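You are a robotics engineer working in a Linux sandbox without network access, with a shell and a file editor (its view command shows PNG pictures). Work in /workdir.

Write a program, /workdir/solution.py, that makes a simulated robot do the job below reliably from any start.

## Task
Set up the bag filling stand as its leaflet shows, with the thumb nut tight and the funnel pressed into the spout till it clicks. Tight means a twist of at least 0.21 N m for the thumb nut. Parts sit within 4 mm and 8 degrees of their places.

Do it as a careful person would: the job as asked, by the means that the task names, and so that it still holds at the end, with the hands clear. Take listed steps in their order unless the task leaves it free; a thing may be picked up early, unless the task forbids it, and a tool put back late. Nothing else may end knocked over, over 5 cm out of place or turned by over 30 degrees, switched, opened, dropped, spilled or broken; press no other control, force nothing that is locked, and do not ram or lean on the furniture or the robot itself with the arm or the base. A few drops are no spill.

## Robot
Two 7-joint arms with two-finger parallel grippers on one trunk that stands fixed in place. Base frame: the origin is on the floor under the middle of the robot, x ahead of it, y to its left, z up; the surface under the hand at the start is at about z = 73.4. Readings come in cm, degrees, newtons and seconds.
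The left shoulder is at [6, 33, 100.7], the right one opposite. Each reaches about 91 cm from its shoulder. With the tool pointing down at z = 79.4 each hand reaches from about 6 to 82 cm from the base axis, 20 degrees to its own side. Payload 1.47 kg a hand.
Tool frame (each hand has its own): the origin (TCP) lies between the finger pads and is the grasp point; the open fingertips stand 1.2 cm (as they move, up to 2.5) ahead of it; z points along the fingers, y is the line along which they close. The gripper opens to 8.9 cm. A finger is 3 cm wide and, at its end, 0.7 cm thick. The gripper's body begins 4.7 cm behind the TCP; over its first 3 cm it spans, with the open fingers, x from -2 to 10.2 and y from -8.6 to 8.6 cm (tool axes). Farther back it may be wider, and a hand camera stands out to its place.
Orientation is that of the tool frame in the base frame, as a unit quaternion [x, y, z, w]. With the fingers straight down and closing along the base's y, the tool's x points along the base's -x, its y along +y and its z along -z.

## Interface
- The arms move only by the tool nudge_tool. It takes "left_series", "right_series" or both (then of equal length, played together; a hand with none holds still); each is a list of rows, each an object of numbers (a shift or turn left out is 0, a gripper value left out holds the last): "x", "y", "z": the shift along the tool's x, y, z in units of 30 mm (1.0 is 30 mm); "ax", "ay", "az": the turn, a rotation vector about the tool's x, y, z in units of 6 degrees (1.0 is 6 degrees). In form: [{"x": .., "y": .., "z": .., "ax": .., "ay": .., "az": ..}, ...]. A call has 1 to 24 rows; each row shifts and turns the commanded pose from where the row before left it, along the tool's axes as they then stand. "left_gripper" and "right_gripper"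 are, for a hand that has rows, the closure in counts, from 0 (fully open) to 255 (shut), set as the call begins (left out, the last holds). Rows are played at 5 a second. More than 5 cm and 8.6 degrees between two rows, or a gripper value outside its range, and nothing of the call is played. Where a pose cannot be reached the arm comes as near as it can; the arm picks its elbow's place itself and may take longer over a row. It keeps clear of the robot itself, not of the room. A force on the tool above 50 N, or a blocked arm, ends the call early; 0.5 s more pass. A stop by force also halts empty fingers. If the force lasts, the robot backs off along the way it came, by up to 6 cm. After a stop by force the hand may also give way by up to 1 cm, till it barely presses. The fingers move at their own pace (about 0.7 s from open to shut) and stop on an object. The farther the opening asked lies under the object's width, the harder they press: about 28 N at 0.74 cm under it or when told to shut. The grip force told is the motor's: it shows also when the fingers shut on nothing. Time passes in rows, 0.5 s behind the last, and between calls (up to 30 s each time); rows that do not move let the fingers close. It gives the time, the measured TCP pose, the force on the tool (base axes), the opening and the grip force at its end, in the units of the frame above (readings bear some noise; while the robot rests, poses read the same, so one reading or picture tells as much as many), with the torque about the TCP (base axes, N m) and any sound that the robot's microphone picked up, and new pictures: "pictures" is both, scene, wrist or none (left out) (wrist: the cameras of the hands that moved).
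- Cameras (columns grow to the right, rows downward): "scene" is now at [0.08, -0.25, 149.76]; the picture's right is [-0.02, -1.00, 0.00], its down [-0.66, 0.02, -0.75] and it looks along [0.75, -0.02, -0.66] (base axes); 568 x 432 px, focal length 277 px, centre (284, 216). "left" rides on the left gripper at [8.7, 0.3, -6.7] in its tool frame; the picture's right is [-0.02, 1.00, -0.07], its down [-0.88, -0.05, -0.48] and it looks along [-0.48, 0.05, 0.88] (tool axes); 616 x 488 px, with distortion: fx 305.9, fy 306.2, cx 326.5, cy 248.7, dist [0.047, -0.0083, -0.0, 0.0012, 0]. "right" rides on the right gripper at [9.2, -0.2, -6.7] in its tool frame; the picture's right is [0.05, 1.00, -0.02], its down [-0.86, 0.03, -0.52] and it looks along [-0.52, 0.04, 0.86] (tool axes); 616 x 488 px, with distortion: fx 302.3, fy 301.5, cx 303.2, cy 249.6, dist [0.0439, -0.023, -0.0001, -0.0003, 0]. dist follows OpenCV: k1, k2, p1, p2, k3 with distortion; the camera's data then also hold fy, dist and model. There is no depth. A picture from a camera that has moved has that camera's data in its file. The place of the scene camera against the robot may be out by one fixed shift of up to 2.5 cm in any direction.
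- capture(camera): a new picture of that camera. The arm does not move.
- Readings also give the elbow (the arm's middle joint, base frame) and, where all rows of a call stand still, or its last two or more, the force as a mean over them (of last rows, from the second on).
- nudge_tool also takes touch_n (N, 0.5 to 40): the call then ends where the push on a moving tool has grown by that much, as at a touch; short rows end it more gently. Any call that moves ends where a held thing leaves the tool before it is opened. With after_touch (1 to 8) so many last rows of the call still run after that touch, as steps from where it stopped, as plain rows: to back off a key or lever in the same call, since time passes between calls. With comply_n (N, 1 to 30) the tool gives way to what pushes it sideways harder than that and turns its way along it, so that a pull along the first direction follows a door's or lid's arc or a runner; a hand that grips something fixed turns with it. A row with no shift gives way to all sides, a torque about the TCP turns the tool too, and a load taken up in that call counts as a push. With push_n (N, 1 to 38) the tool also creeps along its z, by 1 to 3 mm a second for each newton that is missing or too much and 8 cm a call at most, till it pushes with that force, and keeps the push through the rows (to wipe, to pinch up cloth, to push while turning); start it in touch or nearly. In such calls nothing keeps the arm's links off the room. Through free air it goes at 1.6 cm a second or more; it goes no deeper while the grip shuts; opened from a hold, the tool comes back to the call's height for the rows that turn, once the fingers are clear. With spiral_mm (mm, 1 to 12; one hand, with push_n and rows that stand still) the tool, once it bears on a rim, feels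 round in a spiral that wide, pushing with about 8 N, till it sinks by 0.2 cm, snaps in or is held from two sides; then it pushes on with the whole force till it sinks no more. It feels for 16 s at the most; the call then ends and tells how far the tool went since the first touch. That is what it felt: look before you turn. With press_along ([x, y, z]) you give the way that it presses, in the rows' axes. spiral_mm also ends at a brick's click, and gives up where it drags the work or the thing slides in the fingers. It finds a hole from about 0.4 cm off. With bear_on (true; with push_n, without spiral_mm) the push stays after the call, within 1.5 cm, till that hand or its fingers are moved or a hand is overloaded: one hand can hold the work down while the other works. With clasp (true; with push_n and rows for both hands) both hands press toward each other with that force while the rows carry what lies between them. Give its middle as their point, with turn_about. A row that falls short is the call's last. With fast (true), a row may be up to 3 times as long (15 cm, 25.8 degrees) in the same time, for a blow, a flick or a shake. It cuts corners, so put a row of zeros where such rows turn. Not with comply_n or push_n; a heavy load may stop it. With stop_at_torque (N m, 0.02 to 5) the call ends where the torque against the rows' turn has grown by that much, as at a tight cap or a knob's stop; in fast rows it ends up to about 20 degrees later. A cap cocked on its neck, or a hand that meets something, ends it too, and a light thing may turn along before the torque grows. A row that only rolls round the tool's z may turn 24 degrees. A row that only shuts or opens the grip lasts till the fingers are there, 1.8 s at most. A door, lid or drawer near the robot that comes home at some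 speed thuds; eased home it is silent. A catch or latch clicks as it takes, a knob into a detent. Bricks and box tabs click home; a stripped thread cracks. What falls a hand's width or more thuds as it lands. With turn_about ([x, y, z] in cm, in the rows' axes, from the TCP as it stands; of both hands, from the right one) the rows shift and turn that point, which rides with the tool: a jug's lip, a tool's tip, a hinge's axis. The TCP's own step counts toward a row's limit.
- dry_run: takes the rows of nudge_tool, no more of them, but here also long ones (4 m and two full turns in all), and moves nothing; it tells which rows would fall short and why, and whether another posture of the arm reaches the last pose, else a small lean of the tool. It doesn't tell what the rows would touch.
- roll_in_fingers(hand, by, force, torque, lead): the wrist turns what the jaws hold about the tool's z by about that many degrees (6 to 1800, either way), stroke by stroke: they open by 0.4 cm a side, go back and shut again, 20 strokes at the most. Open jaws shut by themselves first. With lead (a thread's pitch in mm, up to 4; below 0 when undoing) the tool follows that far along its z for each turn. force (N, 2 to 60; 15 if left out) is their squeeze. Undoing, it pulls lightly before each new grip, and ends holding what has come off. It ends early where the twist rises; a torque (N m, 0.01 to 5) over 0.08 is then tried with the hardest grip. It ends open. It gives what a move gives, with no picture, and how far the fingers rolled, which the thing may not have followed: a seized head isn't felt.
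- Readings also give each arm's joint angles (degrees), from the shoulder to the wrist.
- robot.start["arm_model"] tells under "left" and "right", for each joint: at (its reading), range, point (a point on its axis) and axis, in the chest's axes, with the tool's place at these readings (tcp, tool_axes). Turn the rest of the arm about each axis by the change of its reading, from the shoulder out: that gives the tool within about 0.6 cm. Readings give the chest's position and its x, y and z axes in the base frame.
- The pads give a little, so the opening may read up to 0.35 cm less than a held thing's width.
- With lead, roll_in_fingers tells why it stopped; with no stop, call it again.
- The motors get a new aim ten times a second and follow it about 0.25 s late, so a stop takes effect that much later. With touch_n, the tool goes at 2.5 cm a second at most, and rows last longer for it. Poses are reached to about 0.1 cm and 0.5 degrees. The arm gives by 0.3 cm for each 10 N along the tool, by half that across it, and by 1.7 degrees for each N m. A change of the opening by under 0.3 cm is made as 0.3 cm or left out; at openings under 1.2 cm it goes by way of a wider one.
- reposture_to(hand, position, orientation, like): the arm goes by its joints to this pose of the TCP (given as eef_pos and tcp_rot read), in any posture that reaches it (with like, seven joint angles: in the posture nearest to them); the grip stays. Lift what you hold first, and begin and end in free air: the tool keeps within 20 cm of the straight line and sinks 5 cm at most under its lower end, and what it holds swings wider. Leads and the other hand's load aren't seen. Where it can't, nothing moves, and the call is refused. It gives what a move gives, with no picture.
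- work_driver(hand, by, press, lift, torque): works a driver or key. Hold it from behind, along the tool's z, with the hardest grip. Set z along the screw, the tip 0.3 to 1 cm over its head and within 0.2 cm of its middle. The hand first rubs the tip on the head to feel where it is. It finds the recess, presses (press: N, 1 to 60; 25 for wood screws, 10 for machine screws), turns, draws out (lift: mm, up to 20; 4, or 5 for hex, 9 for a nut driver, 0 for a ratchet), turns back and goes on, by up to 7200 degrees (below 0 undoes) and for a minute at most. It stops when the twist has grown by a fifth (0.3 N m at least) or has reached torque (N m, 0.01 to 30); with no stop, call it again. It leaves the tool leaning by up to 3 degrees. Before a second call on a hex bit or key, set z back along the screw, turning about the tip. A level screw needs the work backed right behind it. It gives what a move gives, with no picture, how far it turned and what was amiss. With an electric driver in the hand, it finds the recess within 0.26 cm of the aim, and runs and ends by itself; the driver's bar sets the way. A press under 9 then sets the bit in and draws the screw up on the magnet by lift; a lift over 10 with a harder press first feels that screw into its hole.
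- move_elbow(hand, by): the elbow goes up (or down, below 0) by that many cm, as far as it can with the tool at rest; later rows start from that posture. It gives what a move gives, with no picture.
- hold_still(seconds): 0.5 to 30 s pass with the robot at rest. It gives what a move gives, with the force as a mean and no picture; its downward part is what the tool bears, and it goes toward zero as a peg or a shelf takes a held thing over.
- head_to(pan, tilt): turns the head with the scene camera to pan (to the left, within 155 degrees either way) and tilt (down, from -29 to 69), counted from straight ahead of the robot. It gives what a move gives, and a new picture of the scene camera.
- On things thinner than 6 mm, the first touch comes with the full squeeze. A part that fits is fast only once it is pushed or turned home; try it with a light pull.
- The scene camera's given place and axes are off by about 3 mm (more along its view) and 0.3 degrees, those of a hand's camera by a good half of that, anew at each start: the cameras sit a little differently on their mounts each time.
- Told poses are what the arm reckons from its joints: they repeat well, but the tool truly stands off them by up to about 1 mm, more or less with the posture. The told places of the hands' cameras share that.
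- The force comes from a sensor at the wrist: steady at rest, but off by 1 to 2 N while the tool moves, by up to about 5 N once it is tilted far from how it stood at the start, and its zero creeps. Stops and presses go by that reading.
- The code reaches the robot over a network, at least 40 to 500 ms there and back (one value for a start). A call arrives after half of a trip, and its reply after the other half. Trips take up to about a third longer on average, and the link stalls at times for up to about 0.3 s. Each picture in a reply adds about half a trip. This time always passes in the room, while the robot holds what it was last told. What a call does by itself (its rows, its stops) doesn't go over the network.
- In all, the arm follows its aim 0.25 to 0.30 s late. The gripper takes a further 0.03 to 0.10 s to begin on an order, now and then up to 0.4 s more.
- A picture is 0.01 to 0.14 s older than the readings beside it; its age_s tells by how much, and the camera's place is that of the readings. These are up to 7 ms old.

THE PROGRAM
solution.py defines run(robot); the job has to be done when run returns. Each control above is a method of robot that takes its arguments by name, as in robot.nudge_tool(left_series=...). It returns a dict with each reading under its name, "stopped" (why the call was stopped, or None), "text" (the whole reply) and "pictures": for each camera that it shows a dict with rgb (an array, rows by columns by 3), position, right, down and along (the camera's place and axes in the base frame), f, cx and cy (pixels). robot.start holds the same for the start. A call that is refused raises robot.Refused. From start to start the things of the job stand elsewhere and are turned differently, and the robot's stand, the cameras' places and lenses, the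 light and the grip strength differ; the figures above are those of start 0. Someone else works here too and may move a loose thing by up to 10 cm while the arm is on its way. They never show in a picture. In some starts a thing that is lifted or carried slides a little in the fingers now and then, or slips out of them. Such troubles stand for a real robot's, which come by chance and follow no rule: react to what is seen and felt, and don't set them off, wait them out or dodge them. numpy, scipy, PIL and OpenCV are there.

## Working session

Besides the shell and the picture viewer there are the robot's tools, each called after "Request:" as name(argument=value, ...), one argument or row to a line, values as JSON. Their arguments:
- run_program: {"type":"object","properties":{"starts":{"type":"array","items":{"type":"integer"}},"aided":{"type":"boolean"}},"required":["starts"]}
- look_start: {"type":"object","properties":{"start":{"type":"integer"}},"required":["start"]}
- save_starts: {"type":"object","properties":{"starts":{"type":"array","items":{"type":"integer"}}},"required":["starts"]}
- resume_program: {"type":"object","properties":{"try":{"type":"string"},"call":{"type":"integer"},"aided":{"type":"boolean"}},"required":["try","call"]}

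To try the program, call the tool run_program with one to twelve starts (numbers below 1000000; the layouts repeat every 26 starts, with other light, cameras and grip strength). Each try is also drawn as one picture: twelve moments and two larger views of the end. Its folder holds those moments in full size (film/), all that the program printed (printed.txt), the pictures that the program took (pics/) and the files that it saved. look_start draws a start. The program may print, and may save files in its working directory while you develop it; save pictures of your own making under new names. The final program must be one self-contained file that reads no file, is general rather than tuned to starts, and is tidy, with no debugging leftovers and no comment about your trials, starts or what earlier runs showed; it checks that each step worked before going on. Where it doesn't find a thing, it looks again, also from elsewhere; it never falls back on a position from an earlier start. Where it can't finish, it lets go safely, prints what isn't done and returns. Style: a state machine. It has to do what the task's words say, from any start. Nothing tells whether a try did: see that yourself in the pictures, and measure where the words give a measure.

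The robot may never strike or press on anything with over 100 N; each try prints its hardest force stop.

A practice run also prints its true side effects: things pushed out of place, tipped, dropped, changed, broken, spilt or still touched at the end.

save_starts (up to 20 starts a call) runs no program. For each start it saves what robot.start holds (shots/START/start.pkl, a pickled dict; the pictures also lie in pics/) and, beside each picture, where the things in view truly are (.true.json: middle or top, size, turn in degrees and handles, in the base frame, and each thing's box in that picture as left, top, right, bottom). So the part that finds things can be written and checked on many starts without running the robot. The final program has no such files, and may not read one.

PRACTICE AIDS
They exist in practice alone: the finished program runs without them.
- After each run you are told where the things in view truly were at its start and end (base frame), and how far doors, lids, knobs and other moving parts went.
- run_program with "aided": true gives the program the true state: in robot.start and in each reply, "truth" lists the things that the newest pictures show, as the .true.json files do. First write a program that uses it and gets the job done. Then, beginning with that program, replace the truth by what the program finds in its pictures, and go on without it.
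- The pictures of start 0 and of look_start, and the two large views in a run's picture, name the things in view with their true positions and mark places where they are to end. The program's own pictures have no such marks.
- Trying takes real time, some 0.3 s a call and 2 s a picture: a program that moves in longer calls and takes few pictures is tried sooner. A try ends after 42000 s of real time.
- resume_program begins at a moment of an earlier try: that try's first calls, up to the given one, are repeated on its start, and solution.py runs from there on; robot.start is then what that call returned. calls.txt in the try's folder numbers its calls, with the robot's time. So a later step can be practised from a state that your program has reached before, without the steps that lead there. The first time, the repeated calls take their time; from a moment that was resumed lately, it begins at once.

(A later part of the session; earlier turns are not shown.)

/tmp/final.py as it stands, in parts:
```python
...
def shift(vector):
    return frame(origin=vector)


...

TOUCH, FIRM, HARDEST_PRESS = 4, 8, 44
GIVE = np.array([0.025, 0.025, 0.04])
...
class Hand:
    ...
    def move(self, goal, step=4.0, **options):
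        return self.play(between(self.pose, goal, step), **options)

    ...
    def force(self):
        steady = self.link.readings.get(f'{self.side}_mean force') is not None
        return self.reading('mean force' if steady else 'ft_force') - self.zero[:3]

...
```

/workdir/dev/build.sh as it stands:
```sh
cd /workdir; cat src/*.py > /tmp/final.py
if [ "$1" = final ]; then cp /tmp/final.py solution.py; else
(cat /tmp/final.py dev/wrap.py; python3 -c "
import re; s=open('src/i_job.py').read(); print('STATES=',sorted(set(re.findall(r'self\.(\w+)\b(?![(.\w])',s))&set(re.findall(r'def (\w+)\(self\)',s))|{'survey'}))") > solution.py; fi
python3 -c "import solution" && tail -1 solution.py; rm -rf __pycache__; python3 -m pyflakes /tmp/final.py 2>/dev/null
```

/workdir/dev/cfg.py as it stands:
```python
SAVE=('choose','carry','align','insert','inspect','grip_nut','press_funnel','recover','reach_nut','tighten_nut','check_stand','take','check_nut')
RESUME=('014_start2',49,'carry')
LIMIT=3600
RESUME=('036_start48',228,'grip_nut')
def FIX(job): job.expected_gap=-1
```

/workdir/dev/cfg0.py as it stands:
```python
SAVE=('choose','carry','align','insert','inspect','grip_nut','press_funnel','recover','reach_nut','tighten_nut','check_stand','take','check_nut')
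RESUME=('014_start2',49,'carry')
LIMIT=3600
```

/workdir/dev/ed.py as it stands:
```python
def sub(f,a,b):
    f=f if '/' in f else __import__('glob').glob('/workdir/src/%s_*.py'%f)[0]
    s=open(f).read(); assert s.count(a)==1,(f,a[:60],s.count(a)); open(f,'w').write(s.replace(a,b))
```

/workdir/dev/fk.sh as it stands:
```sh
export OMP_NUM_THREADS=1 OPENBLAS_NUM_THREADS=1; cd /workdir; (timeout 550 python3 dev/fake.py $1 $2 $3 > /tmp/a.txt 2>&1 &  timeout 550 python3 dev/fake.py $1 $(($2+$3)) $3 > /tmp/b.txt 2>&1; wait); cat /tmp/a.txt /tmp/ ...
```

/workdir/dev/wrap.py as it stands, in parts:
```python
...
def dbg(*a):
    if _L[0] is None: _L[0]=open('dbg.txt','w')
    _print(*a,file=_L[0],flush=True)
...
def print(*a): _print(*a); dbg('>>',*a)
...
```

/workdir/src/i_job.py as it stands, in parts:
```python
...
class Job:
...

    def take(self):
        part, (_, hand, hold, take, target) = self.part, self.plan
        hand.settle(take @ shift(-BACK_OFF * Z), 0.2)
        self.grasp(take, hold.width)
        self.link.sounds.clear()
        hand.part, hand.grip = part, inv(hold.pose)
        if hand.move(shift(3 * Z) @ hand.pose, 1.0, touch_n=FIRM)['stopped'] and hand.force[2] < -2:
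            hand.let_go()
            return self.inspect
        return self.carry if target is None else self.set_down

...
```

```bash
cd /workdir; grep -v "capture" runs/042_start48/dbg.txt | cut -c1-220 | head -60
```

```text
BASE 67.1 -5.1 -102.0
BASE 67.1 -5.1 -102.0
STATE grip_nut call 230 real 2
BASE 67.1 -5.1 -102.0
  track_stand True stand base like 0.53 stand base err [ 0.04 -0.07  0.34] tilt 0.0/0 yaw -102.2/-102.0 0.1s
  track_nut True thumb nut like 0.74 thumb nut err [ 0.06 -0.09  0.39] tilt 0.0/0 0.1s gap 0.56
>> Setback: the thumb nut does not run down the stud.
STATE recover call 231 real 3
BASE 67.1 -5.1 -102.0
    #232 t388 set_opening r rows1 {'right_gripper': 67} [72.9, -6.61, 93.2] F [1.48, 0.89, -0.24] T [-0.13, 0.19, 0.01] w 6.52 0.1 
BASE 67.1 -5.1 -102.0
    #233 t390 move r rows6 {} [72.09, -8.09, 97.89] F [1.5, 0.7, -0.3] T [-0.11, 0.18, 0.03] w 6.52 0.0 
STATE choose call 233 real 5
  plan thumb nut 5.0 right pitch 20 yaw/lean -10.107677677748471 [ -3.51 -19.69   0.  ]  0.1s
STATE approach call 233 real 5
BASE 67.1 -5.1 -102.0
    #234 t394 travel r rows14 {'right_gripper': 111} [70.85, -6.05, 105.03] F [0.2, 1.1, 0.2] T [-0.16, 0.07, -0.06] w 5.04 0.1  q [ 27  35  -1  60 -11  68  39]
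BASE 67.1 -5.1 -102.0
  track True thumb nut like 0.73 thumb nut err [-0.03 -0.04  0.47] tilt 2.1/0 0.0s
BASE 67.1 -5.1 -102.0
    #236 t396 travel r rows4 {'right_gripper': 111} [70.93, -6.01, 98.11] F [0.2, 1.1, 0.3] T [-0.16, 0.07, -0.05] w 5.04 0.0  q [ 26  36  -1  68 -11  61  40]
BASE 67.1 -5.1 -102.0
  track True thumb nut like 0.74 thumb nut err [-0.03 -0.11  0.48] tilt 2.3/0 0.0s
STATE take call 237 real 9
BASE 67.1 -5.1 -102.0
    #238 t398 move r rows5 {'touch_n': 4} [72.54, -6.29, 93.46] F [0.2, 1.1, 0.5] T [-0.16, 0.08, -0.05] w 5.04 0.0 
BASE 67.1 -5.1 -102.0
    #239 t400 set_opening r rows1 {'right_gripper': 255} [72.53, -6.24, 93.47] F [0.06, 1.09, 1.35] T [-0.13, 0.06, -0.04] w 3.04 28.2 
BASE 67.1 -5.2 -103.0
    #240 t401 move r rows4 {'touch_n': 8} [72.53, -6.31, 93.47] F [0.4, 0.4, 0.9] T [-0.1, 0.05, -0.04] w 3.04 27.3 {'stopped': '2 (right hand): the force on the tool changed by as much as was asked; the commanded pose n
STATE carry call 240 real 14
BASE 67.1 -5.2 -103.0
  held 0.73 d [-0.01  0.06  0.1 ] [ 1.37  1.26 -0.02] thumb nut err [ 0.05 -0.09  0.43] tilt 0.9/0 0.2s
BASE 72.8 -6.0 -95.0
    #242 t403 travel r rows6 {} [72.46, -6.22, 99.11] F [0.3, 1.1, 0.5] T [-0.17, 0.08, -0.06] w 0.0 22.5 {'stopped': '5 (right hand): the held thing left the tool; the commanded pose is now the measured one'} q [ 23  37
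>> Setback: the thumb nut has slipped out of the fingers.
STATE recover call 242 real 19
BASE 72.8 -6.0 -95.0
    #243 t404 set_opening r rows1 {'right_gripper': 212} [72.46, -6.22, 99.13] F [0.48, 1.16, 0.2] T [-0.17, 0.1, -0.07] w 1.48 0.1 
BASE 72.8 -6.0 -95.0
    #244 t406 move r rows6 {} [70.79, -6.17, 103.77] F [0.4, 1.2, 0.2] T [-0.18, 0.09, -0.07] w 1.48 0.1 
STATE inspect call 244 real 21
BASE 72.8 -6.0 -95.0
BASE 72.8 -6.0 -95.0
    #246 t410 travel r rows10 {'right_gripper': 0} [67.56, -5.85, 104.29] F [0.5, 0.8, 0.2] T [-0.13, 0.1, -0.04] w 8.88 0.0  q [30 29 -6 68 -3 68 82]
BASE 72.8 -6.0 -95.0
  track_stand False stand base like 0.13 stand base err [-5.43  0.57  0.34] tilt 0.0/0 yaw -100.2/-95.0 0.2s
>> Setback: the stand is not where it was.
STATE recover call 247 real 25
BASE 72.8 -6.0 -95.0
    #248 t411 set_opening r rows1 {'right_gripper': 0} [67.55, -5.85, 104.28] F [0.47, 0.8, 0.18] T [-0.12, 0.09, -0.04] w 8.88 0.0 
BASE 72.8 -6.0 -95.0
    #249 t413 move r rows6 {} [66.3, -5.75, 109.07] F [0.7, 1.1, -0.1] T [-0.16, 0.11, -0.05] w 8.88 0.1 
STATE choose call 249 real 27
STATE search call 249 real 27
BASE 72.8 -6.0 -95.0
    #250 t416 travel r rows12 {'right_gripper': 0} [61.72, -5.53, 98.75] F [0.6, 2.2, 0.4] T [-0.29, 0.14, -0.21] w 8.88 0.2  q [ 32  11  -3 111 -28  31  50]
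BASE 72.8 -6.0 -95.0
BASE 72.8 -6.0 -95.0
    #252 t418 travel r rows5 {'right_gripper': 0} [55.84, 0.55, 98.8] F [0.5, 2.2, 0.3] T [-0.3, 0.13, -0.2] w 8.88 0.1  q [ 39   8  -1 113 -34  36  62]
```

View /workdir/runs/042_start48/film.png

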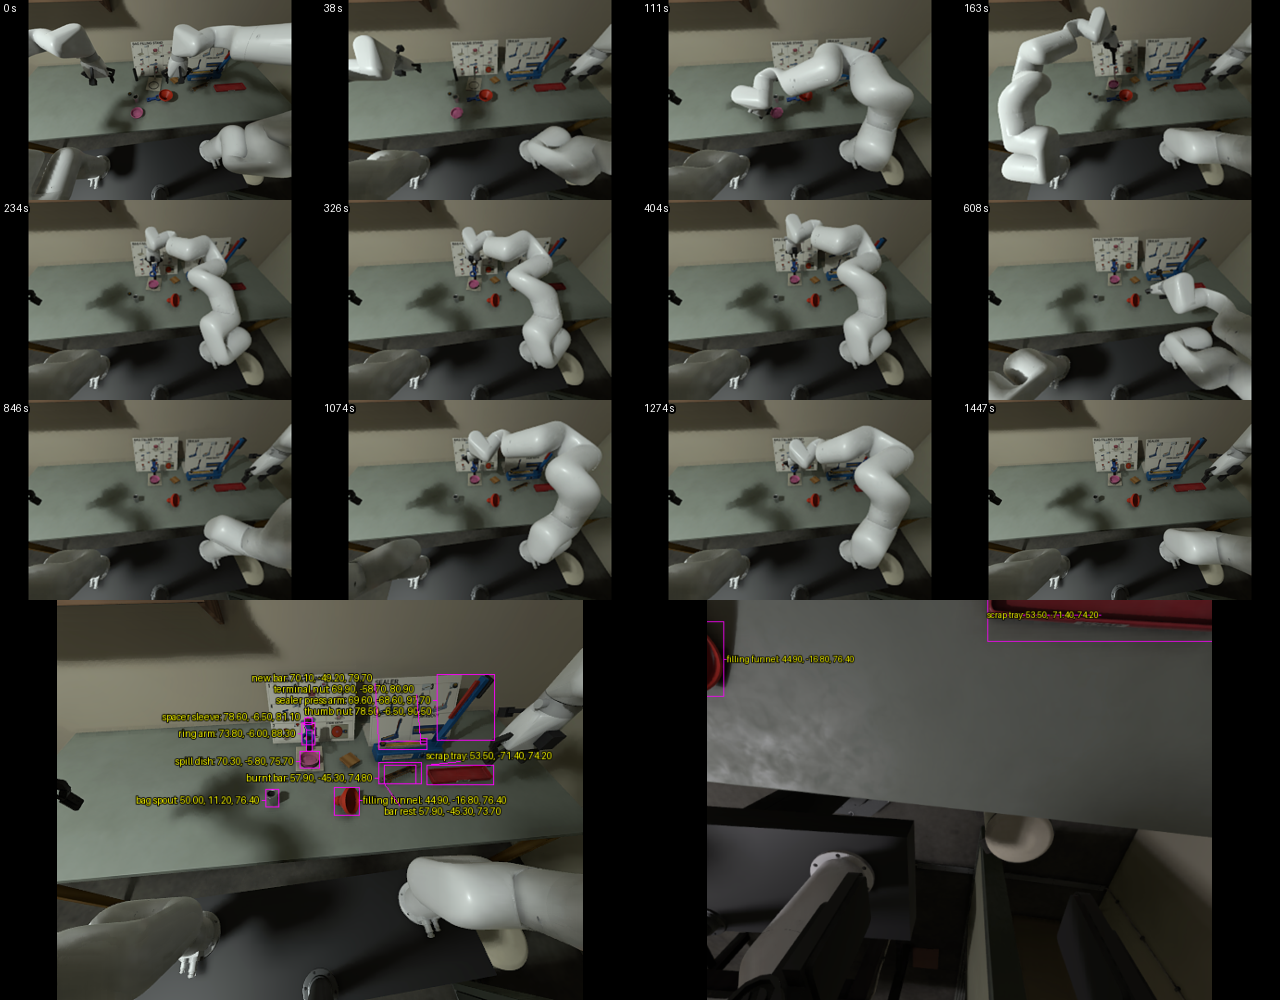

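```bash
cd /workdir && python3 - <<'EOF'
import re,glob,numpy as np
W={}; S=[]
for f in sorted(glob.glob('/workdir/runs/02[2-9]*/dbg.txt')+glob.glob('/workdir/runs/03*/dbg.txt')):
    txt=open(f).read()
    for m in re.finditer(r"  plan ([a-z ]+) [\d.]+ (?:(?!  plan ).)*?STATE take(?:(?!STATE).)*?move \w rows\d+ \{'touch_n': 8\}[^\n]*? F \[(.*?)\]([^\n]*)\n.*?STATE (\w+)",txt,re.S):
        pre=re.findall(r"set_opening[^\n]*? F \[(.*?)\]",m[0]); free=re.findall(r"travel[^\n]*? F \[(.*?)\]",m[0])
        if not pre or not free: continue
        v=lambda s:np.array(s.split(','),float)
        W.setdefault(m[1],[]).append((v(m[2])[2]-v(free[-1])[2],np.linalg.norm(v(pre[-1])-v(free[-1]))))
        if 'stopped' in m[3]: S.append((f.split('/')[3],m[1],pre[-1],m[2],m[3][m[3].index('stopped'):][:70],m[4]))
for k,v in W.items(): v=np.array(v); print(k,len(v),'weight',np.percentile(v[:,0],[0,50,100]).round(1),'strain after grasp',np.percentile(v[:,1],[50,90,100]).round(1))
for s in S: print(s)
EOF
```

```text
spill dish 58 weight [-0.8 -0.3  0.2] strain after grasp [0.3 0.5 0.9]
spacer sleeve 48 weight [-1.  -0.5  0.3] strain after grasp [0.3 0.6 0.8]
ring arm 63 weight [-1.2 -0.5  0.5] strain after grasp [0.3 0.5 1.3]
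thumb nut 53 weight [-1.  -0.3  0.2] strain after grasp [0.3 0.6 3.2]
bag spout 52 weight [-1.2 -0.8  0.2] strain after grasp [0.3 0.6 1.4]
funnel 56 weight [-2.3 -0.4  0.1] strain after grasp [1.1 1.7 3. ]
('022_start29', 'ring arm', '0.02, -0.09, -0.11', '0.0, -0.2, -0.3', "stopped': '3 (left hand): the held thing left the tool; the commanded ", 'recover')
('022_start37', 'ring arm', '-0.16, 0.74, 0.71', '-0.2, 0.7, 0.4', "stopped': '4 (right hand): the held thing left the tool; the commanded", 'recover')
('022_start53', 'ring arm', '-0.09, 0.74, 0.21', '-0.2, 0.6, 0.1', "stopped': '4 (right hand): the held thing left the tool; the commanded", 'recover')
('027_start84', 'bag spout', '0.7, 0.31, 0.19', '0.6, 0.2, -0.2', "stopped': '4 (right hand): the held thing left the tool; the commanded", 'recover')
('027_start86', 'ring arm', '-0.21, 0.0, 0.0', '-0.2, 0.2, -0.3', "stopped': '4 (left hand): the held thing left the tool; the commanded ", 'recover')
('029_start109', 'ring arm', '-0.43, 0.0, 0.01', '-0.3, 0.0, -0.1', "stopped': '4 (left hand): the held thing left the tool; the commanded ", 'recover')
('036_start49', 'spill dish', '-0.28, -0.26, 0.2', '-0.3, -0.2, 0.6', "stopped': '4 (left hand): the held thing left the tool; the commanded ", 'recover')
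('036_start49', 'thumb nut', '-0.67, 0.28, -0.37', '-0.8, 0.1, -0.1', "stopped': '4 (left hand): the held thing left the tool; the commanded ", 'recover')
('036_start75', 'bag spout', '0.09, -0.26, -0.15', '0.1, -0.2, 0.0', "stopped': '4 (left hand): the held thing left the tool; the commanded ", 'recover')
```

```bash
cd /workdir && cat > /tmp/e.py <<'EOF'
exec(open('/workdir/dev/ed.py').read())
sub('i','''    def take(self):
''','''    def take(self):
        """Grips and lifts the part. One that does not follow a light pull is fast on the stand and is left there."""
''')
sub('i','''        if hand.move(shift(3 * Z) @ hand.pose, 1.0, touch_n=FIRM)['stopped'] and hand.force[2] < -2:
''','''        if all(hand.move(shift(3 * Z) @ take, 1.0, touch_n=LIGHT_PULL)['stopped'] for _ in range(2)):
''')
sub('f','TOUCH, FIRM, HARDEST_PRESS = 4, 8, 44','TOUCH, LIGHT_PULL, FIRM, HARDEST_PRESS = 4, 6, 8, 44')
EOF
python3 /tmp/e.py && sh dev/build.sh | cut -c1-100; tail -2 dev/cfg.py
```

```text
STATES= ['align', 'approach', 'carry', 'check_nut', 'check_stand', 'choose', 'drag', 'grip_nut', 'in
RESUME=('036_start48',228,'grip_nut')
def FIX(job): job.expected_gap=-1
```

Request:
resume_program(
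  try="036_start48",
  call=228,
  aided=true,
)

```text
start 48: the program ran to its end; ended at 658 s after 171 calls; force stops 0; side effects: none; picture: runs/043_start48/film.png
truly, at the start (base frame, cm): spill dish middle [38.1, 11.0, 74.4], turned -78.0 degrees; spacer sleeve middle [74.4, 11.1, 79.8], turned -100.0 degrees; ring arm middle [50.3, -3.2, 73.9], turned 7.0 degrees; bag spout middle [50.0, 11.2, 76.4], turned -61.0 degrees; thumb nut middle [58.0, 17.2, 73.8], turned -175.0 degrees; filling funnel middle [47.8, -12.2, 77.1], turned 23.0 degrees; funnel rest middle [67.8, -24.3, 74.6], turned -151.0 degrees; filling stand base middle [66.9, -4.8, 81.9], turned -104.0 degrees; terminal nut middle [70.4, -39.6, 80.9], turned -92.0 degrees; burnt bar middle [57.9, -45.3, 74.8], turned -71.0 degrees; bar rest middle [57.9, -45.3, 73.7], turned -71.0 degrees
truly, at the end (base frame, cm): spill dish middle [64.7, -4.6, 75.7], turned -106.0 degrees; spacer sleeve middle [72.8, -6.5, 81.1], turned -115.0 degrees; ring arm middle [68.2, -5.5, 88.6], turned -102.0 degrees; bag spout middle [64.7, -4.8, 87.7], turned -73.0 degrees; thumb nut middle [72.8, -6.4, 90.1], turned -123.0 degrees; filling funnel middle [64.7, -4.8, 93.6], turned 134.0 degrees; sealer press arm middle [69.6, -68.6, 97.7], turned to 100.0 degrees (shut 0.0, open 100.0); scrap tray middle [53.5, -71.4, 74.2], turned -92.0 degrees; burnt bar middle [57.9, -45.3, 74.8], turned -71.0 degrees; bar rest middle [57.9, -45.3, 73.7], turned -71.0 degrees; terminal nut middle [69.9, -58.7, 80.9], turned -92.0 degrees; new bar middle [70.1, -49.2, 79.7], turned -92.0 degrees
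truly, parts that move: sealer press arm turns from 0 (shut) to 100 (open) degrees: 100 at the start, 100 to 100 on the way, 100 at the end
Setback: the thumb nut does not run down the stud.
The thumb nut is in its place.
The thumb nut is tight at 0.33 N m.
The bag spout is in its place.
The funnel is in its place.
The funnel has clicked into the spout.
The bag filling stand is set up.
```

```bash
cd /workdir && grep -v "capture" runs/043_start48/dbg.txt | grep -A14 -m1 "STATE take" | cut -c1-170; grep "^BASE" runs/043_start48/dbg.txt | tail -1; cp dev/cfg0.py dev/cfg.py; sh dev/fk.sh n 0 2; sh dev/build.sh final; cp solution.py dev/final_v3.py; wc -l solution.py; grep -n -i "truth\|open(\|pickle\|debug\|dbg\|trial\|/workdir\|run [0-9]\|start [0-9]\|TODO" solution.py; python3 - <<'EOF'
import ast,re,collections
s=open('/workdir/solution.py').read(); t=ast.parse(s); words=collections.Counter(re.findall(r'\w+',s))
names=[n.name for n in ast.walk(t) if isinstance(n,(ast.FunctionDef,ast.ClassDef))]+[x.id for n in t.body if isinstance(n,ast.Assign) for tg in n.targets for x in ast.walk(tg) if isinstance(x,ast.Name)]+[(a.asname or a.name) for n in t.body if isinstance(n,(ast.Import,ast.ImportFrom)) for a in n.names]
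print('unused',[n for n in names if words[n]<2])
EOF
head -24 solution.py; ls dev/final*
```

```text
STATE take call 237 real 12
BASE 67.1 -5.1 -102.0
    #238 t397 move r rows1 {'touch_n': 8} [71.06, -5.87, 98.15] F [0.0, 1.0, 0.1] T [-0.15, 0.05, -0.05] w 5.04 0.1 
BASE 67.1 -5.1 -102.0
    #239 t399 move r rows6 {'touch_n': 4} [72.48, -6.21, 93.44] F [0.3, 1.0, 0.6] T [-0.16, 0.09, -0.06] w 5.04 0.1 
BASE 67.1 -5.1 -102.0
    #240 t401 set_opening r rows1 {'right_gripper': 255} [72.49, -6.2, 93.45] F [0.31, 1.12, 0.36] T [-0.14, 0.07, -0.03] w 3.04 28.1 
BASE 67.1 -5.1 -102.0
    #241 t402 move r rows3 {'touch_n': 6} [72.49, -6.2, 93.45] F [0.3, 1.1, 0.5] T [-0.13, 0.09, -0.03] w 3.04 28.1 {'stopped': '2 (right hand): the force on the tool cha
BASE 67.1 -5.1 -103.0
    #242 t403 move r rows3 {'touch_n': 6} [72.49, -6.25, 93.45] F [0.2, 0.5, 0.5] T [-0.16, 0.1, -0.05] w 3.04 27.7 {'stopped': '2 (right hand): the force on the tool cha
BASE 67.1 -5.1 -103.0
    #243 t404 set_opening r rows1 {'right_gripper': 124} [72.48, -6.2, 93.46] F [0.21, 0.77, 0.18] T [-0.14, 0.07, -0.05] w 4.52 0.0 
BASE 67.1 -5.1 -103.0
    #244 t406 move r rows6 {} [70.96, -5.8, 98.14] F [0.3, 1.1, 0.1] T [-0.17, 0.08, -0.05] w 4.52 0.1 
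BASE 67.1 -5.2 -102.0
n ok 4 of 4
    job.run(job.survey)
1866 solution.py
unused []
"""Sets up the bag filling stand: dish, sleeve, ring arm, thumb nut (tight), spout and funnel (clicked in).

The parts are found by fitting their shapes to the edges in the hand cameras' pictures. The state machine
in class Job brings each part to its place, checks the result, and takes the work up again after a setback.
"""

import collections
import contextlib
import functools
import itertools

import cv2
import numpy as np
from scipy.spatial import cKDTree
from scipy.spatial.transform import Rotation

# ----------------------------------------------------------------------------
# Rigid motions: 4 x 4 matrices, lengths in cm, angles in degrees
# ----------------------------------------------------------------------------

X, Y, Z = np.eye(3)


def unit(v):
dev/final_v1.py
dev/final_v2.py
dev/final_v3.py
```

Request:
run_program(
  starts=[181,143,130,131,132,133,134,135,136,137,138,139],
  aided=false,
)

```text
start 181: the program ran to its end; ended at 790 s after 398 calls; force stops 0; side effects: none; picture: runs/044_start181/film.png
truly, at the start (base frame, cm): spill dish middle [36.9, 15.3, 73.3], turned 38.0 degrees; spacer sleeve middle [70.2, 14.1, 78.6], turned -59.0 degrees; ring arm middle [53.3, -11.2, 72.8], turned 47.0 degrees; bag spout middle [72.7, 22.0, 75.2], turned -94.0 degrees; thumb nut middle [62.8, -12.7, 72.7], turned 139.0 degrees; filling funnel middle [80.0, -16.8, 75.2], turned -94.0 degrees; burnt bar middle [59.5, -39.7, 73.8], turned -120.0 degrees; bar rest middle [59.5, -39.7, 72.6], turned -120.0 degrees; terminal nut middle [75.3, -34.1, 80.7], turned -84.0 degrees; filling stand base middle [65.1, 2.9, 80.6], turned -80.0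 degrees; funnel rest middle [72.6, -11.6, 73.5], turned -14.0 degrees
truly, at the end (base frame, cm): spill dish middle [62.8, 2.7, 74.5], turned 22.0 degrees; spacer sleeve middle [70.7, 4.2, 79.8], turned -49.0 degrees; ring arm middle [66.2, 3.3, 87.1], turned -79.0 degrees; bag spout middle [62.8, 2.8, 86.3], turned -112.0 degrees; thumb nut middle [70.7, 4.2, 88.6], turned -112.0 degrees; filling funnel middle [62.8, 2.8, 92.0], turned -66.0 degrees; scrap tray middle [61.8, -66.0, 73.1], turned -98.0 degrees; burnt bar middle [59.5, -39.7, 73.8], turned -120.0 degrees; bar rest middle [59.5, -39.7, 72.6], turned -120.0 degrees
truly, parts that move: sealer press arm turns from 0 (shut) to 100 (open) degrees: 100 at the start, 100 to 100 on the way, 100 at the end
The stand base is found.
The spill dish is in its place.
The spacer sleeve is in its place.
The ring arm is in its place.
The thumb nut is in its place.
The thumb nut is tight at 0.33 N m.
The bag spout is in its place.
Setback: the funnel had to be drawn into the open.
The funnel is in its place.
The funnel has clicked into the spout.
The bag filling stand is set up.

start 143: the program ran to its end; ended at 653 s after 281 calls; force stops 0; side effects: none; picture: runs/044_start143/film.png
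truly, at the start (base frame, cm): spill dish middle [79.0, -1.0, 74.5], turned 16.0 degrees; spacer sleeve middle [64.4, -3.9, 79.9], turned -115.0 degrees; ring arm middle [73.3, 11.3, 74.0], turned 110.0 degrees; bag spout middle [50.4, -8.7, 76.5], turned 82.0 degrees; thumb nut middle [75.6, -27.7, 73.9], turned -103.0 degrees; filling funnel middle [61.0, -37.9, 76.5], turned -87.0 degrees; filling stand base middle [66.7, -17.8, 82.1], turned -47.0 degrees; funnel rest middle [69.5, -39.9, 74.7], turned -102.0 degrees; burnt bar middle [50.8, -51.4, 75.0], turned -92.0 degrees; bar rest middle [50.8, -51.4, 73.8], turned -92.0 degrees; terminal nut middle [68.6, -53.3, 81.9], turned -100.0 degrees
truly, at the end (base frame, cm): spill dish middle [64.8, -19.5, 75.8], turned 3.0 degrees; spacer sleeve middle [71.0, -13.8, 81.2], turned -133.0 degrees; ring arm middle [67.5, -17.1, 88.8], turned -47.0 degrees; bag spout middle [64.8, -19.5, 87.9], turned 65.0 degrees; thumb nut middle [70.9, -13.9, 90.3], turned 116.0 degrees; filling funnel middle [64.8, -19.5, 93.8], turned 37.0 degrees; burnt bar middle [50.8, -51.4, 75.0], turned -92.0 degrees; bar rest middle [50.8, -51.4, 73.8], turned -92.0 degrees; sealer press arm middle [63.2, -85.2, 100.6], turned to 100.0 degrees (shut 0.0, open 100.0); scrap tray middle [43.1, -82.2, 74.3], turned -119.0 degrees; new bar middle [66.8, -63.8, 80.6], turned -100.0 degrees; terminal nut middle [68.6, -53.3, 81.9], turned -100.0 degrees; terminal nut middle [65.0, -74.4, 81.9], turned -100.0 degrees; bag sealer middle [65.9, -67.6, 79.4], turned -100.0 degrees
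truly, parts that move: sealer press arm turns from 0 (shut) to 100 (open) degrees: 100 at the start, 100 to 100 on the way, 100 at the end
The stand base is found.
The spill dish is in its place.
The spacer sleeve is in its place.
The ring arm is in its place.
The thumb nut is in its place.
The thumb nut is tight at 0.33 N m.
The bag spout is in its place.
The funnel is in its place.
The funnel has clicked into the spout.
The bag filling stand is set up.

start 130: the program ran to its end; ended at 548 s after 286 calls; force stops 0; side effects: none; picture: runs/044_start130/film.png
truly, at the start (base frame, cm): spill dish middle [65.5, 15.8, 74.7], turned 63.0 degrees; spacer sleeve middle [69.5, 5.2, 79.9], turned -119.0 degrees; ring arm middle [53.0, 7.8, 74.2], turned 168.0 degrees; bag spout middle [52.0, -21.5, 76.6], turned 6.0 degrees; thumb nut middle [49.9, -12.7, 74.1], turned 109.0 degrees; filling funnel middle [70.2, -33.0, 77.2], turned -30.0 degrees; filling stand base middle [63.4, -5.7, 81.9], turned -114.0 degrees; burnt bar middle [55.8, -45.4, 75.1], turned -117.0 degrees; bar rest middle [55.8, -45.4, 74.0], turned -117.0 degrees
truly, at the end (base frame, cm): spill dish middle [61.3, -4.8, 75.9], turned 55.0 degrees; spacer sleeve middle [68.5, -8.0, 81.1], turned -83.0 degrees; ring arm middle [64.3, -6.2, 88.3], turned -115.0 degrees; bag spout middle [61.2, -4.9, 87.4], turned -5.0 degrees; thumb nut middle [68.4, -8.1, 89.8], turned 90.0 degrees; filling funnel middle [61.2, -4.9, 93.1], turned 34.0 degrees; burnt bar middle [55.8, -45.4, 75.1], turned -117.0 degrees; bar rest middle [55.8, -45.4, 74.0], turned -117.0 degrees; scrap tray middle [59.5, -73.4, 74.5], turned -75.0 degrees; terminal nut middle [72.0, -48.2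, 82.1], turned -87.0 degrees
The stand base is found.
The spill dish is in its place.
The spacer sleeve is in its place.
The ring arm is in its place.
Setback: the fingers did not close on the thumb nut.
The thumb nut is in its place.
The thumb nut is tight at 0.36 N m.
The bag spout is in its place.
The funnel is in its place.
The funnel has clicked into the spout.
The bag filling stand is set up.

start 131: the program ran to its end; ended at 663 s after 343 calls; force stops 0; side effects: none; picture: runs/044_start131/film.png
truly, at the start (base frame, cm): spill dish middle [73.3, 7.0, 74.6], turned -69.0 degrees; spacer sleeve middle [65.1, -2.7, 79.9], turned -89.0 degrees; ring arm middle [47.3, -10.4, 74.1], turned -76.0 degrees; bag spout middle [60.2, 8.6, 76.5], turned 0.0 degrees; thumb nut middle [50.0, 1.2, 74.1], turned -86.0 degrees; filling funnel middle [58.9, -34.1, 76.5], turned -13.0 degrees; funnel rest middle [64.6, -25.8, 74.8], turned -97.0 degrees; burnt bar middle [45.4, -48.2, 74.9], turned -47.0 degrees; bar rest middle [45.4, -48.2, 73.9], turned -47.0 degrees; filling stand base middle [65.5, -12.3, 81.9], turned -93.0 degrees; terminal nut middle [62.8, -56.4, 81.5], turned -97.0 degrees
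truly, at the end (base frame, cm): spill dish middle [63.2, -12.3, 75.8], turned 0.0 degrees; spacer sleeve middle [71.1, -12.8, 81.1], turned -109.0 degrees; ring arm middle [66.6, -12.5, 88.4], turned -94.0 degrees; bag spout middle [63.1, -12.2, 87.5], turned -76.0 degrees; thumb nut middle [71.1, -12.7, 89.9], turned 148.0 degrees; filling funnel middle [63.1, -12.2, 93.2], turned -145.0 degrees; burnt bar middle [45.4, -48.2, 74.9], turned -47.0 degrees; bar rest middle [45.4, -48.2, 73.9], turned -47.0 degrees; terminal nut middle [62.8, -56.4, 81.5], turned -97.0 degrees; new bar middle [61.6, -66.3, 80.2], turned -97.0 degrees; sealer press arm middle [59.2, -86.4, 99.0], turned to 100.0 degrees (shut 0.0, open 100.0); terminal nut middle [60.5, -76.2, 81.5], turned -97.0 degrees; scrap tray middle [49.1, -79.5, 74.4], turned -93.0 degrees; bag sealer middle [60.9, -69.8, 79.1], turned -97.0 degrees
truly, parts that move: sealer press arm turns from 0 (shut) to 100 (open) degrees: 100 at the start, 100 to 100 on the way, 100 at the end
The stand base is found.
The spill dish is in its place.
The spacer sleeve is in its place.
The ring arm is in its place.
The thumb nut is in its place.
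The thumb nut is tight at 0.35 N m.
Setback: the bag spout has slipped out of the fingers.
The bag spout is in its place.
The funnel is in its place.
The funnel has clicked into the spout.
The bag filling stand is set up.

start 132: the program ran to its end; ended at 612 s after 299 calls; force stops 0; side effects: none; picture: runs/044_start132/film.png
truly, at the start (base frame, cm): spill dish middle [66.8, 24.8, 73.5], turned 57.0 degrees; spacer sleeve middle [68.8, 9.1, 78.7], turned -110.0 degrees; ring arm middle [43.9, 24.1, 73.0], turned 81.0 degrees; bag spout middle [53.3, 8.2, 75.4], turned 65.0 degrees; thumb nut middle [42.3, -13.4, 73.0], turned -16.0 degrees; filling funnel middle [38.0, -6.0, 76.1], turned -175.0 degrees; filling stand base middle [59.5, -1.6, 80.7], turned -51.0 degrees; burnt bar middle [49.3, -36.2, 73.9], turned -81.0 degrees; bar rest middle [49.3, -36.2, 72.8], turned -81.0 degrees; funnel rest middle [68.3, -20.2, 73.7], turned -123.0 degrees; terminal nut middle [61.2, -40.5, 80.8], turned -88.0 degrees
truly, at the end (base frame, cm): spill dish middle [57.6, -3.2, 74.7], turned 80.0 degrees; spacer sleeve middle [63.9, 1.8, 79.9], turned -86.0 degrees; ring arm middle [60.4, -1.0, 87.1], turned -51.0 degrees; bag spout middle [57.7, -3.1, 86.2], turned 42.0 degrees; thumb nut middle [63.9, 1.9, 88.6], turned 68.0 degrees; filling funnel middle [57.7, -3.1, 91.9], turned 161.0 degrees; sealer press arm middle [62.0, -72.2, 99.1], turned to 100.0 degrees (shut 0.0, open 100.0); terminal nut middle [61.7, -61.4, 80.8], turned -88.0 degrees; scrap tray middle [45.9, -72.4, 73.3], turned -59.0 degrees; new bar middle [61.5, -50.9, 79.5], turned -89.0 degrees; terminal nut middle [61.2, -40.5, 80.8], turned -88.0 degrees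; burnt bar middle [49.3, -36.2, 73.9], turned -81.0 degrees; bag sealer middle [61.3, -54.7, 78.3], turned -89.0 degrees; bar rest middle [49.3, -36.2, 72.8], turned -81.0 degrees
truly, parts that move: sealer press arm turns from 0 (shut) to 100 (open) degrees: 100 at the start, 100 to 100 on the way, 100 at the end
The stand base is found.
The spill dish is in its place.
The spacer sleeve is in its place.
The ring arm is in its place.
The thumb nut is in its place.
The thumb nut is tight at 0.33 N m.
The bag spout is in its place.
The funnel is in its place.
The funnel has clicked into the spout.
The bag filling stand is set up.

start 133: the program ran to its end; ended at 596 s after 280 calls; force stops 0; side effects: none; picture: runs/044_start133/film.png
truly, at the start (base frame, cm): spill dish middle [70.6, 23.4, 74.5], turned 179.0 degrees; spacer sleeve middle [53.5, 20.1, 79.7], turned -108.0 degrees; ring arm middle [66.1, 36.8, 74.0], turned 137.0 degrees; bag spout middle [44.8, -0.5, 76.4], turned -52.0 degrees; thumb nut middle [49.6, -10.0, 74.0], turned 30.0 degrees; filling funnel middle [61.4, -10.6, 76.4], turned 102.0 degrees; filling stand base middle [62.0, 7.6, 81.8], turned -95.0 degrees; funnel rest middle [67.7, -18.1, 74.7], turned -12.0 degrees; burnt bar middle [54.2, -37.7, 74.9], turned -119.0 degrees; bar rest middle [54.2, -37.7, 73.8], turned -119.0 degrees
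truly, at the end (base frame, cm): spill dish middle [59.7, 7.8, 75.7], turned 162.0 degrees; spacer sleeve middle [67.6, 7.1, 81.0], turned -103.0 degrees; ring arm middle [63.1, 7.5, 88.2], turned -95.0 degrees; bag spout middle [59.6, 7.8, 87.3], turned -26.0 degrees; thumb nut middle [67.6, 7.2, 89.7], turned 152.0 degrees; filling funnel middle [59.6, 7.8, 93.0], turned 92.0 degrees; sealer press arm middle [69.4, -69.3, 98.1], turned to 100.0 degrees (shut 0.0, open 100.0); scrap tray middle [55.7, -65.1, 74.3], turned -92.0 degrees; burnt bar middle [54.2, -37.7, 74.9], turned -119.0 degrees; bar rest middle [54.2, -37.7, 73.8], turned -119.0 degrees; terminal nut middle [68.6, -59.4, 81.1], turned -85.0 degrees; new bar middle [67.7, -49.7, 79.9], turned -85.0 degrees; terminal nut middle [66.9, -40.0, 81.1], turned -85.0 degrees; bag sealer middle [67.7, -53.2, 78.9], turned -85.0 degrees
truly, parts that move: sealer press arm turns from 0 (shut) to 100 (open) degrees: 100 at the start, 100 to 100 on the way, 100 at the end
The stand base is found.
The spill dish is in its place.
The spacer sleeve is in its place.
The ring arm is in its place.
The thumb nut is in its place.
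The thumb nut is tight at 0.36 N m.
The bag spout is in its place.
The funnel is in its place.
The funnel has clicked into the spout.
The bag filling stand is set up.

start 134: the program ran to its end; ended at 593 s after 346 calls; force stops 0; side effects: none; picture: runs/044_start134/film.png
truly, at the start (base frame, cm): spill dish middle [52.6, 34.7, 75.2], turned -90.0 degrees; spacer sleeve middle [63.2, 28.8, 80.4], turned -99.0 degrees; ring arm middle [44.2, 20.6, 74.7], turned 80.0 degrees; bag spout middle [68.9, 32.0, 77.1], turned 85.0 degrees; thumb nut middle [54.9, -8.8, 74.7], turned -64.0 degrees; filling funnel middle [50.2, 5.8, 77.7], turned -111.0 degrees; filling stand base middle [66.2, 14.0, 82.4], turned -93.0 degrees; burnt bar middle [55.6, -26.8, 75.6], turned -129.0 degrees; funnel rest middle [70.9, -8.8, 75.4], turned -121.0 degrees; bar rest middle [55.6, -26.8, 74.5], turned -129.0 degrees
truly, at the end (base frame, cm): spill dish middle [63.9, 14.3, 76.4], turned -97.0 degrees; spacer sleeve middle [71.7, 13.8, 81.6], turned -103.0 degrees; ring arm middle [67.2, 14.0, 88.8], turned -93.0 degrees; bag spout middle [63.8, 14.2, 87.9], turned 53.0 degrees; filling funnel middle [63.8, 14.2, 93.5], turned -97.0 degrees; sealer press arm middle [72.5, -61.3, 98.4], turned to 100.0 degrees (shut 0.0, open 100.0); scrap tray middle [62.9, -58.7, 75.0], turned -85.0 degrees
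truly, parts that move: sealer press arm turns from 0 (shut) to 100 (open) degrees: 100 at the start, 100 to 100 on the way, 100 at the end
The stand base is found.
The spill dish is in its place.
The spacer sleeve is in its place.
The ring arm is in its place.
The thumb nut is in its place.
The thumb nut is tight at 0.35 N m.
The bag spout is in its place.
The funnel is in its place.
The funnel has clicked into the spout.
The bag filling stand is set up.

start 135: the program ran to its end; ended at 660 s after 431 calls; force stops 0; side effects: none; picture: runs/044_start135/film.png
truly, at the start (base frame, cm): spill dish middle [62.8, 36.5, 74.7], turned 37.0 degrees; spacer sleeve middle [54.1, 24.9, 79.8], turned -111.0 degrees; ring arm middle [50.2, 34.1, 74.2], turned -157.0 degrees; bag spout middle [53.3, 10.7, 76.5], turned 160.0 degrees; thumb nut middle [65.4, 28.8, 74.1], turned 147.0 degrees; filling funnel middle [57.7, -3.7, 77.2], turned -72.0 degrees; funnel rest middle [69.9, -5.3, 74.8], turned -126.0 degrees; burnt bar middle [56.1, -20.2, 75.1], turned -127.0 degrees; filling stand base middle [67.8, 11.4, 81.8], turned -100.0 degrees; bar rest middle [56.1, -20.2, 74.0], turned -127.0 degrees; terminal nut middle [67.2, -24.5, 81.8], turned -75.0 degrees; new bar middle [69.9, -34.4, 80.5], turned -75.0 degrees
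truly, at the end (base frame, cm): spill dish middle [65.8, 11.8, 75.9], turned 15.0 degrees; spacer sleeve middle [73.3, 10.6, 81.0], turned -105.0 degrees; ring arm middle [68.9, 11.2, 88.1], turned -100.0 degrees; bag spout middle [65.6, 11.9, 87.2], turned -165.0 degrees; filling funnel middle [65.6, 11.9, 92.8], turned -36.0 degrees; scrap tray middle [61.6, -54.0, 74.5], turned -84.0 degrees; sealer press arm middle [75.4, -54.5, 99.8], turned to 100.0 degrees (shut 0.0, open 100.0)
truly, parts that move: sealer press arm turns from 0 (shut) to 100 (open) degrees: 100 at the start, 100 to 100 on the way, 100 at the end
The stand base is found.
Setback: the fingers met something on their way to the spill dish.
The spill dish is in its place.
The spacer sleeve is in its place.
The ring arm is in its place.
The thumb nut is in its place.
The thumb nut is tight at 0.41 N m.
The bag spout is in its place.
The funnel is in its place.
The funnel has clicked into the spout.
The bag filling stand is set up.

start 136: the program ran to its end; ended at 602 s after 316 calls; force stops 0; side effects: none; picture: runs/044_start136/film.png
truly, at the start (base frame, cm): spill dish middle [80.1, 4.1, 73.5], turned -70.0 degrees; spacer sleeve middle [67.1, -6.8, 78.7], turned -83.0 degrees; ring arm middle [63.1, 7.6, 73.0], turned 169.0 degrees; bag spout middle [55.4, -31.0, 75.4], turned -57.0 degrees; thumb nut middle [74.9, -33.8, 72.9], turned -145.0 degrees; filling funnel middle [50.3, -12.4, 76.1], turned -158.0 degrees; filling stand base middle [66.1, -20.3, 80.8], turned -127.0 degrees; funnel rest middle [64.1, -37.5, 73.7], turned -75.0 degrees; burnt bar middle [50.1, -55.2, 73.8], turned -65.0 degrees
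truly, at the end (base frame, cm): spill dish middle [64.3, -19.1, 74.7], turned -104.0 degrees; spacer sleeve middle [70.6, -23.8, 80.0], turned -62.0 degrees; ring arm middle [66.9, -21.1, 87.2], turned -128.0 degrees; bag spout middle [64.2, -19.0, 86.4], turned -30.0 degrees; filling funnel middle [64.2, -19.0, 92.0], turned 177.0 degrees; burnt bar middle [50.1, -55.2, 73.8], turned -65.0 degrees; bar rest middle [50.1, -55.2, 72.8], turned -65.0 degrees; terminal nut middle [64.0, -63.4, 79.8], turned -101.0 degrees; new bar middle [62.2, -72.5, 78.6], turned -101.0 degrees; terminal nut middle [60.4, -81.6, 79.8], turned -101.0 degrees; scrap tray middle [44.7, -85.3, 73.3], turned -82.0 degrees; bag sealer middle [61.3, -75.7, 77.6], turned -101.0 degrees
truly, parts that move: sealer press arm turns from 0 (shut) to 100 (open) degrees: 100 at the start, 100 to 100 on the way, 100 at the end
The stand base is found.
The spill dish is in its place.
The spacer sleeve is in its place.
Setback: the ring arm has slipped out of the fingers.
The ring arm is in its place.
The thumb nut is in its place.
The thumb nut is tight at 0.33 N m.
Setback: the bag spout has slipped out of the fingers.
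The bag spout is in its place.
The funnel is in its place.
The funnel has clicked into the spout.
The bag filling stand is set up.

start 137: the program ran to its end; ended at 618 s after 370 calls; force stops 0; side effects: none; picture: runs/044_start137/film.png
truly, at the start (base frame, cm): spill dish middle [63.9, 15.3, 73.8], turned -14.0 degrees; spacer sleeve middle [52.0, -4.9, 79.0], turned -125.0 degrees; ring arm middle [49.5, -22.5, 73.4], turned 173.0 degrees; bag spout middle [71.6, 5.0, 75.7], turned -80.0 degrees; thumb nut middle [45.5, -10.8, 73.3], turned -26.0 degrees; filling funnel middle [67.4, -28.5, 76.4], turned 11.0 degrees; burnt bar middle [52.7, -44.1, 74.4], turned -125.0 degrees; bar rest middle [52.7, -44.1, 73.2], turned -125.0 degrees; filling stand base middle [66.3, -9.7, 81.0], turned -51.0 degrees; funnel rest middle [74.5, -29.2, 74.0], turned -124.0 degrees; new bar middle [66.0, -59.7, 80.0], turned -90.0 degrees
truly, at the end (base frame, cm): spill dish middle [64.6, -11.0, 75.1], turned -25.0 degrees; spacer sleeve middle [70.5, -5.9, 80.2], turned -117.0 degrees; ring arm middle [67.1, -8.9, 87.4], turned -50.0 degrees; bag spout middle [64.5, -11.0, 86.5], turned -86.0 degrees; thumb nut middle [70.5, -6.0, 88.8], turned -162.0 degrees; filling funnel middle [64.5, -11.0, 92.1], turned 36.0 degrees; burnt bar middle [52.7, -44.1, 74.4], turned -125.0 degrees; bar rest middle [52.7, -44.1, 73.2], turned -125.0 degrees; terminal nut middle [66.0, -49.0, 81.4], turned -90.0 degrees; new bar middle [66.0, -59.7, 80.0], turned -90.0 degrees; sealer press arm middle [66.0, -81.5, 100.2], turned to 100.0 degrees (shut 0.0, open 100.0); terminal nut middle [66.0, -70.4, 81.4], turned -90.0 degrees; bag sealer middle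 [65.7, -63.6, 78.8], turned -90.0 degrees; scrap tray middle [52.5, -80.7, 73.7], turned -83.0 degrees
truly, parts that move: sealer press arm turns from 0 (shut) to 100 (open) degrees: 100 at the start, 100 to 100 on the way, 100 at the end
The stand base is found.
Setback: the spill dish has slipped out of the fingers.
The spill dish is in its place.
The spacer sleeve is in its place.
The ring arm is in its place.
The thumb nut is in its place.
The thumb nut is tight at 0.35 N m.
The bag spout is in its place.
The funnel is in its place.
The funnel has clicked into the spout.
The bag filling stand is set up.

start 138: the program ran to its end; ended at 641 s after 382 calls; force stops 0; side effects: none; picture: runs/044_start138/film.png
truly, at the start (base frame, cm): spill dish middle [70.2, 34.3, 74.1], turned 27.0 degrees; spacer sleeve middle [64.2, 26.4, 79.5], turned -58.0 degrees; ring arm middle [57.3, 9.5, 73.6], turned 38.0 degrees; bag spout middle [59.7, 36.3, 76.1], turned -51.0 degrees; thumb nut middle [42.0, 17.5, 73.6], turned 139.0 degrees; filling funnel middle [72.4, -4.2, 76.8], turned 34.0 degrees; burnt bar middle [58.3, -23.0, 74.5], turned -73.0 degrees; bar rest middle [58.3, -23.0, 73.4], turned -73.0 degrees; funnel rest middle [69.3, 1.2, 74.3], turned -116.0 degrees; filling stand base middle [69.2, 16.9, 81.6], turned -64.0 degrees; terminal nut middle [78.1, -22.9, 81.0], turned -83.0 degrees
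truly, at the end (base frame, cm): spill dish middle [67.2, 16.4, 75.4], turned 120.0 degrees; spacer sleeve middle [74.1, 21.0, 80.7], turned -86.0 degrees; ring arm middle [70.0, 18.5, 88.2], turned -59.0 degrees; bag spout middle [67.0, 16.7, 87.3], turned -62.0 degrees; thumb nut middle [74.0, 21.0, 89.7], turned -36.0 degrees; filling funnel middle [67.0, 16.7, 93.1], turned 66.0 degrees; scrap tray middle [64.8, -56.3, 73.9], turned -30.0 degrees
truly, parts that move: sealer press arm turns from 0 (shut) to 100 (open) degrees: 100 at the start, 100 to 100 on the way, 100 at the end
The stand base is found.
The spill dish is in its place.
The spacer sleeve is in its place.
The ring arm is in its place.
Setback: the thumb nut has slipped out of the fingers.
Setback: the thumb nut has slipped out of the fingers.
The thumb nut is in its place.
The thumb nut is tight at 0.39 N m.
Setback: the fingers did not close on the bag spout.
The bag spout is in its place.
The funnel is in its place.
The funnel has clicked into the spout.
The bag filling stand is set up.

start 139: the program ran to its end; ended at 663 s after 369 calls; force stops 0; side effects: none; picture: runs/044_start139/film.png
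truly, at the start (base frame, cm): spill dish middle [65.0, 5.6, 74.8], turned -74.0 degrees; spacer sleeve middle [73.5, -5.3, 80.2], turned -99.0 degrees; ring arm middle [64.5, -9.8, 74.4], turned 89.0 degrees; bag spout middle [54.6, 1.2, 76.8], turned 18.0 degrees; thumb nut middle [54.9, -19.0, 74.3], turned 27.0 degrees; filling funnel middle [62.4, -40.0, 77.5], turned -84.0 degrees; burnt bar middle [51.0, -52.7, 75.2], turned -90.0 degrees; bar rest middle [51.0, -52.7, 74.1], turned -90.0 degrees
truly, at the end (base frame, cm): spill dish middle [66.8, -23.2, 76.1], turned -83.0 degrees; ring arm middle [70.1, -24.0, 88.8], turned -103.0 degrees; bag spout middle [66.7, -23.1, 87.9], turned -25.0 degrees; thumb nut middle [74.6, -25.0, 90.3], turned -56.0 degrees; filling funnel middle [66.7, -23.1, 93.7], turned -85.0 degrees; burnt bar middle [51.0, -52.7, 75.2], turned -90.0 degrees; bar rest middle [51.0, -52.7, 74.1], turned -90.0 degrees; terminal nut middle [61.1, -59.7, 81.9], turned -101.0 degrees; new bar middle [59.1, -69.7, 80.6], turned -101.0 degrees; terminal nut middle [57.1, -79.7, 81.9], turned -101.0 degrees; bag sealer middle [58.1, -73.3, 79.5], turned -101.0 degrees; scrap tray middle [42.7, -86.9, 74.7], turned -103.0 degrees
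truly, parts that move: sealer press arm turns from 0 (shut) to 100 (open) degrees: 100 at the start, 100 to 100 on the way, 100 at the end
The stand base is found.
The spill dish is in its place.
The spacer sleeve is in its place.
The ring arm is in its place.
The thumb nut is in its place.
The thumb nut is tight at 0.37 N m.
The bag spout is in its place.
The funnel is in its place.
The funnel has clicked into the spout.
The bag filling stand is set up.
```

```bash
cd /workdir && python3 - <<'EOF'
import glob,cv2,numpy as np
rows=[]
for s in (134,135,136,139,138):
    F=sorted(glob.glob('runs/044_start%d/pics/*.png'%s))[-2:]
    ims=[cv2.resize(cv2.imread(f),(400,317)) for f in F]
    ims=[np.uint8(255*(i/255.)**0.7) for i in ims]
    cv2.putText(ims[0],str(s),(5,25),0,.9,(0,255,255),2); rows.append(np.vstack(ims))
cv2.imwrite('dev/end44.png',np.hstack(rows))
EOF
```

```text
(no output)
```

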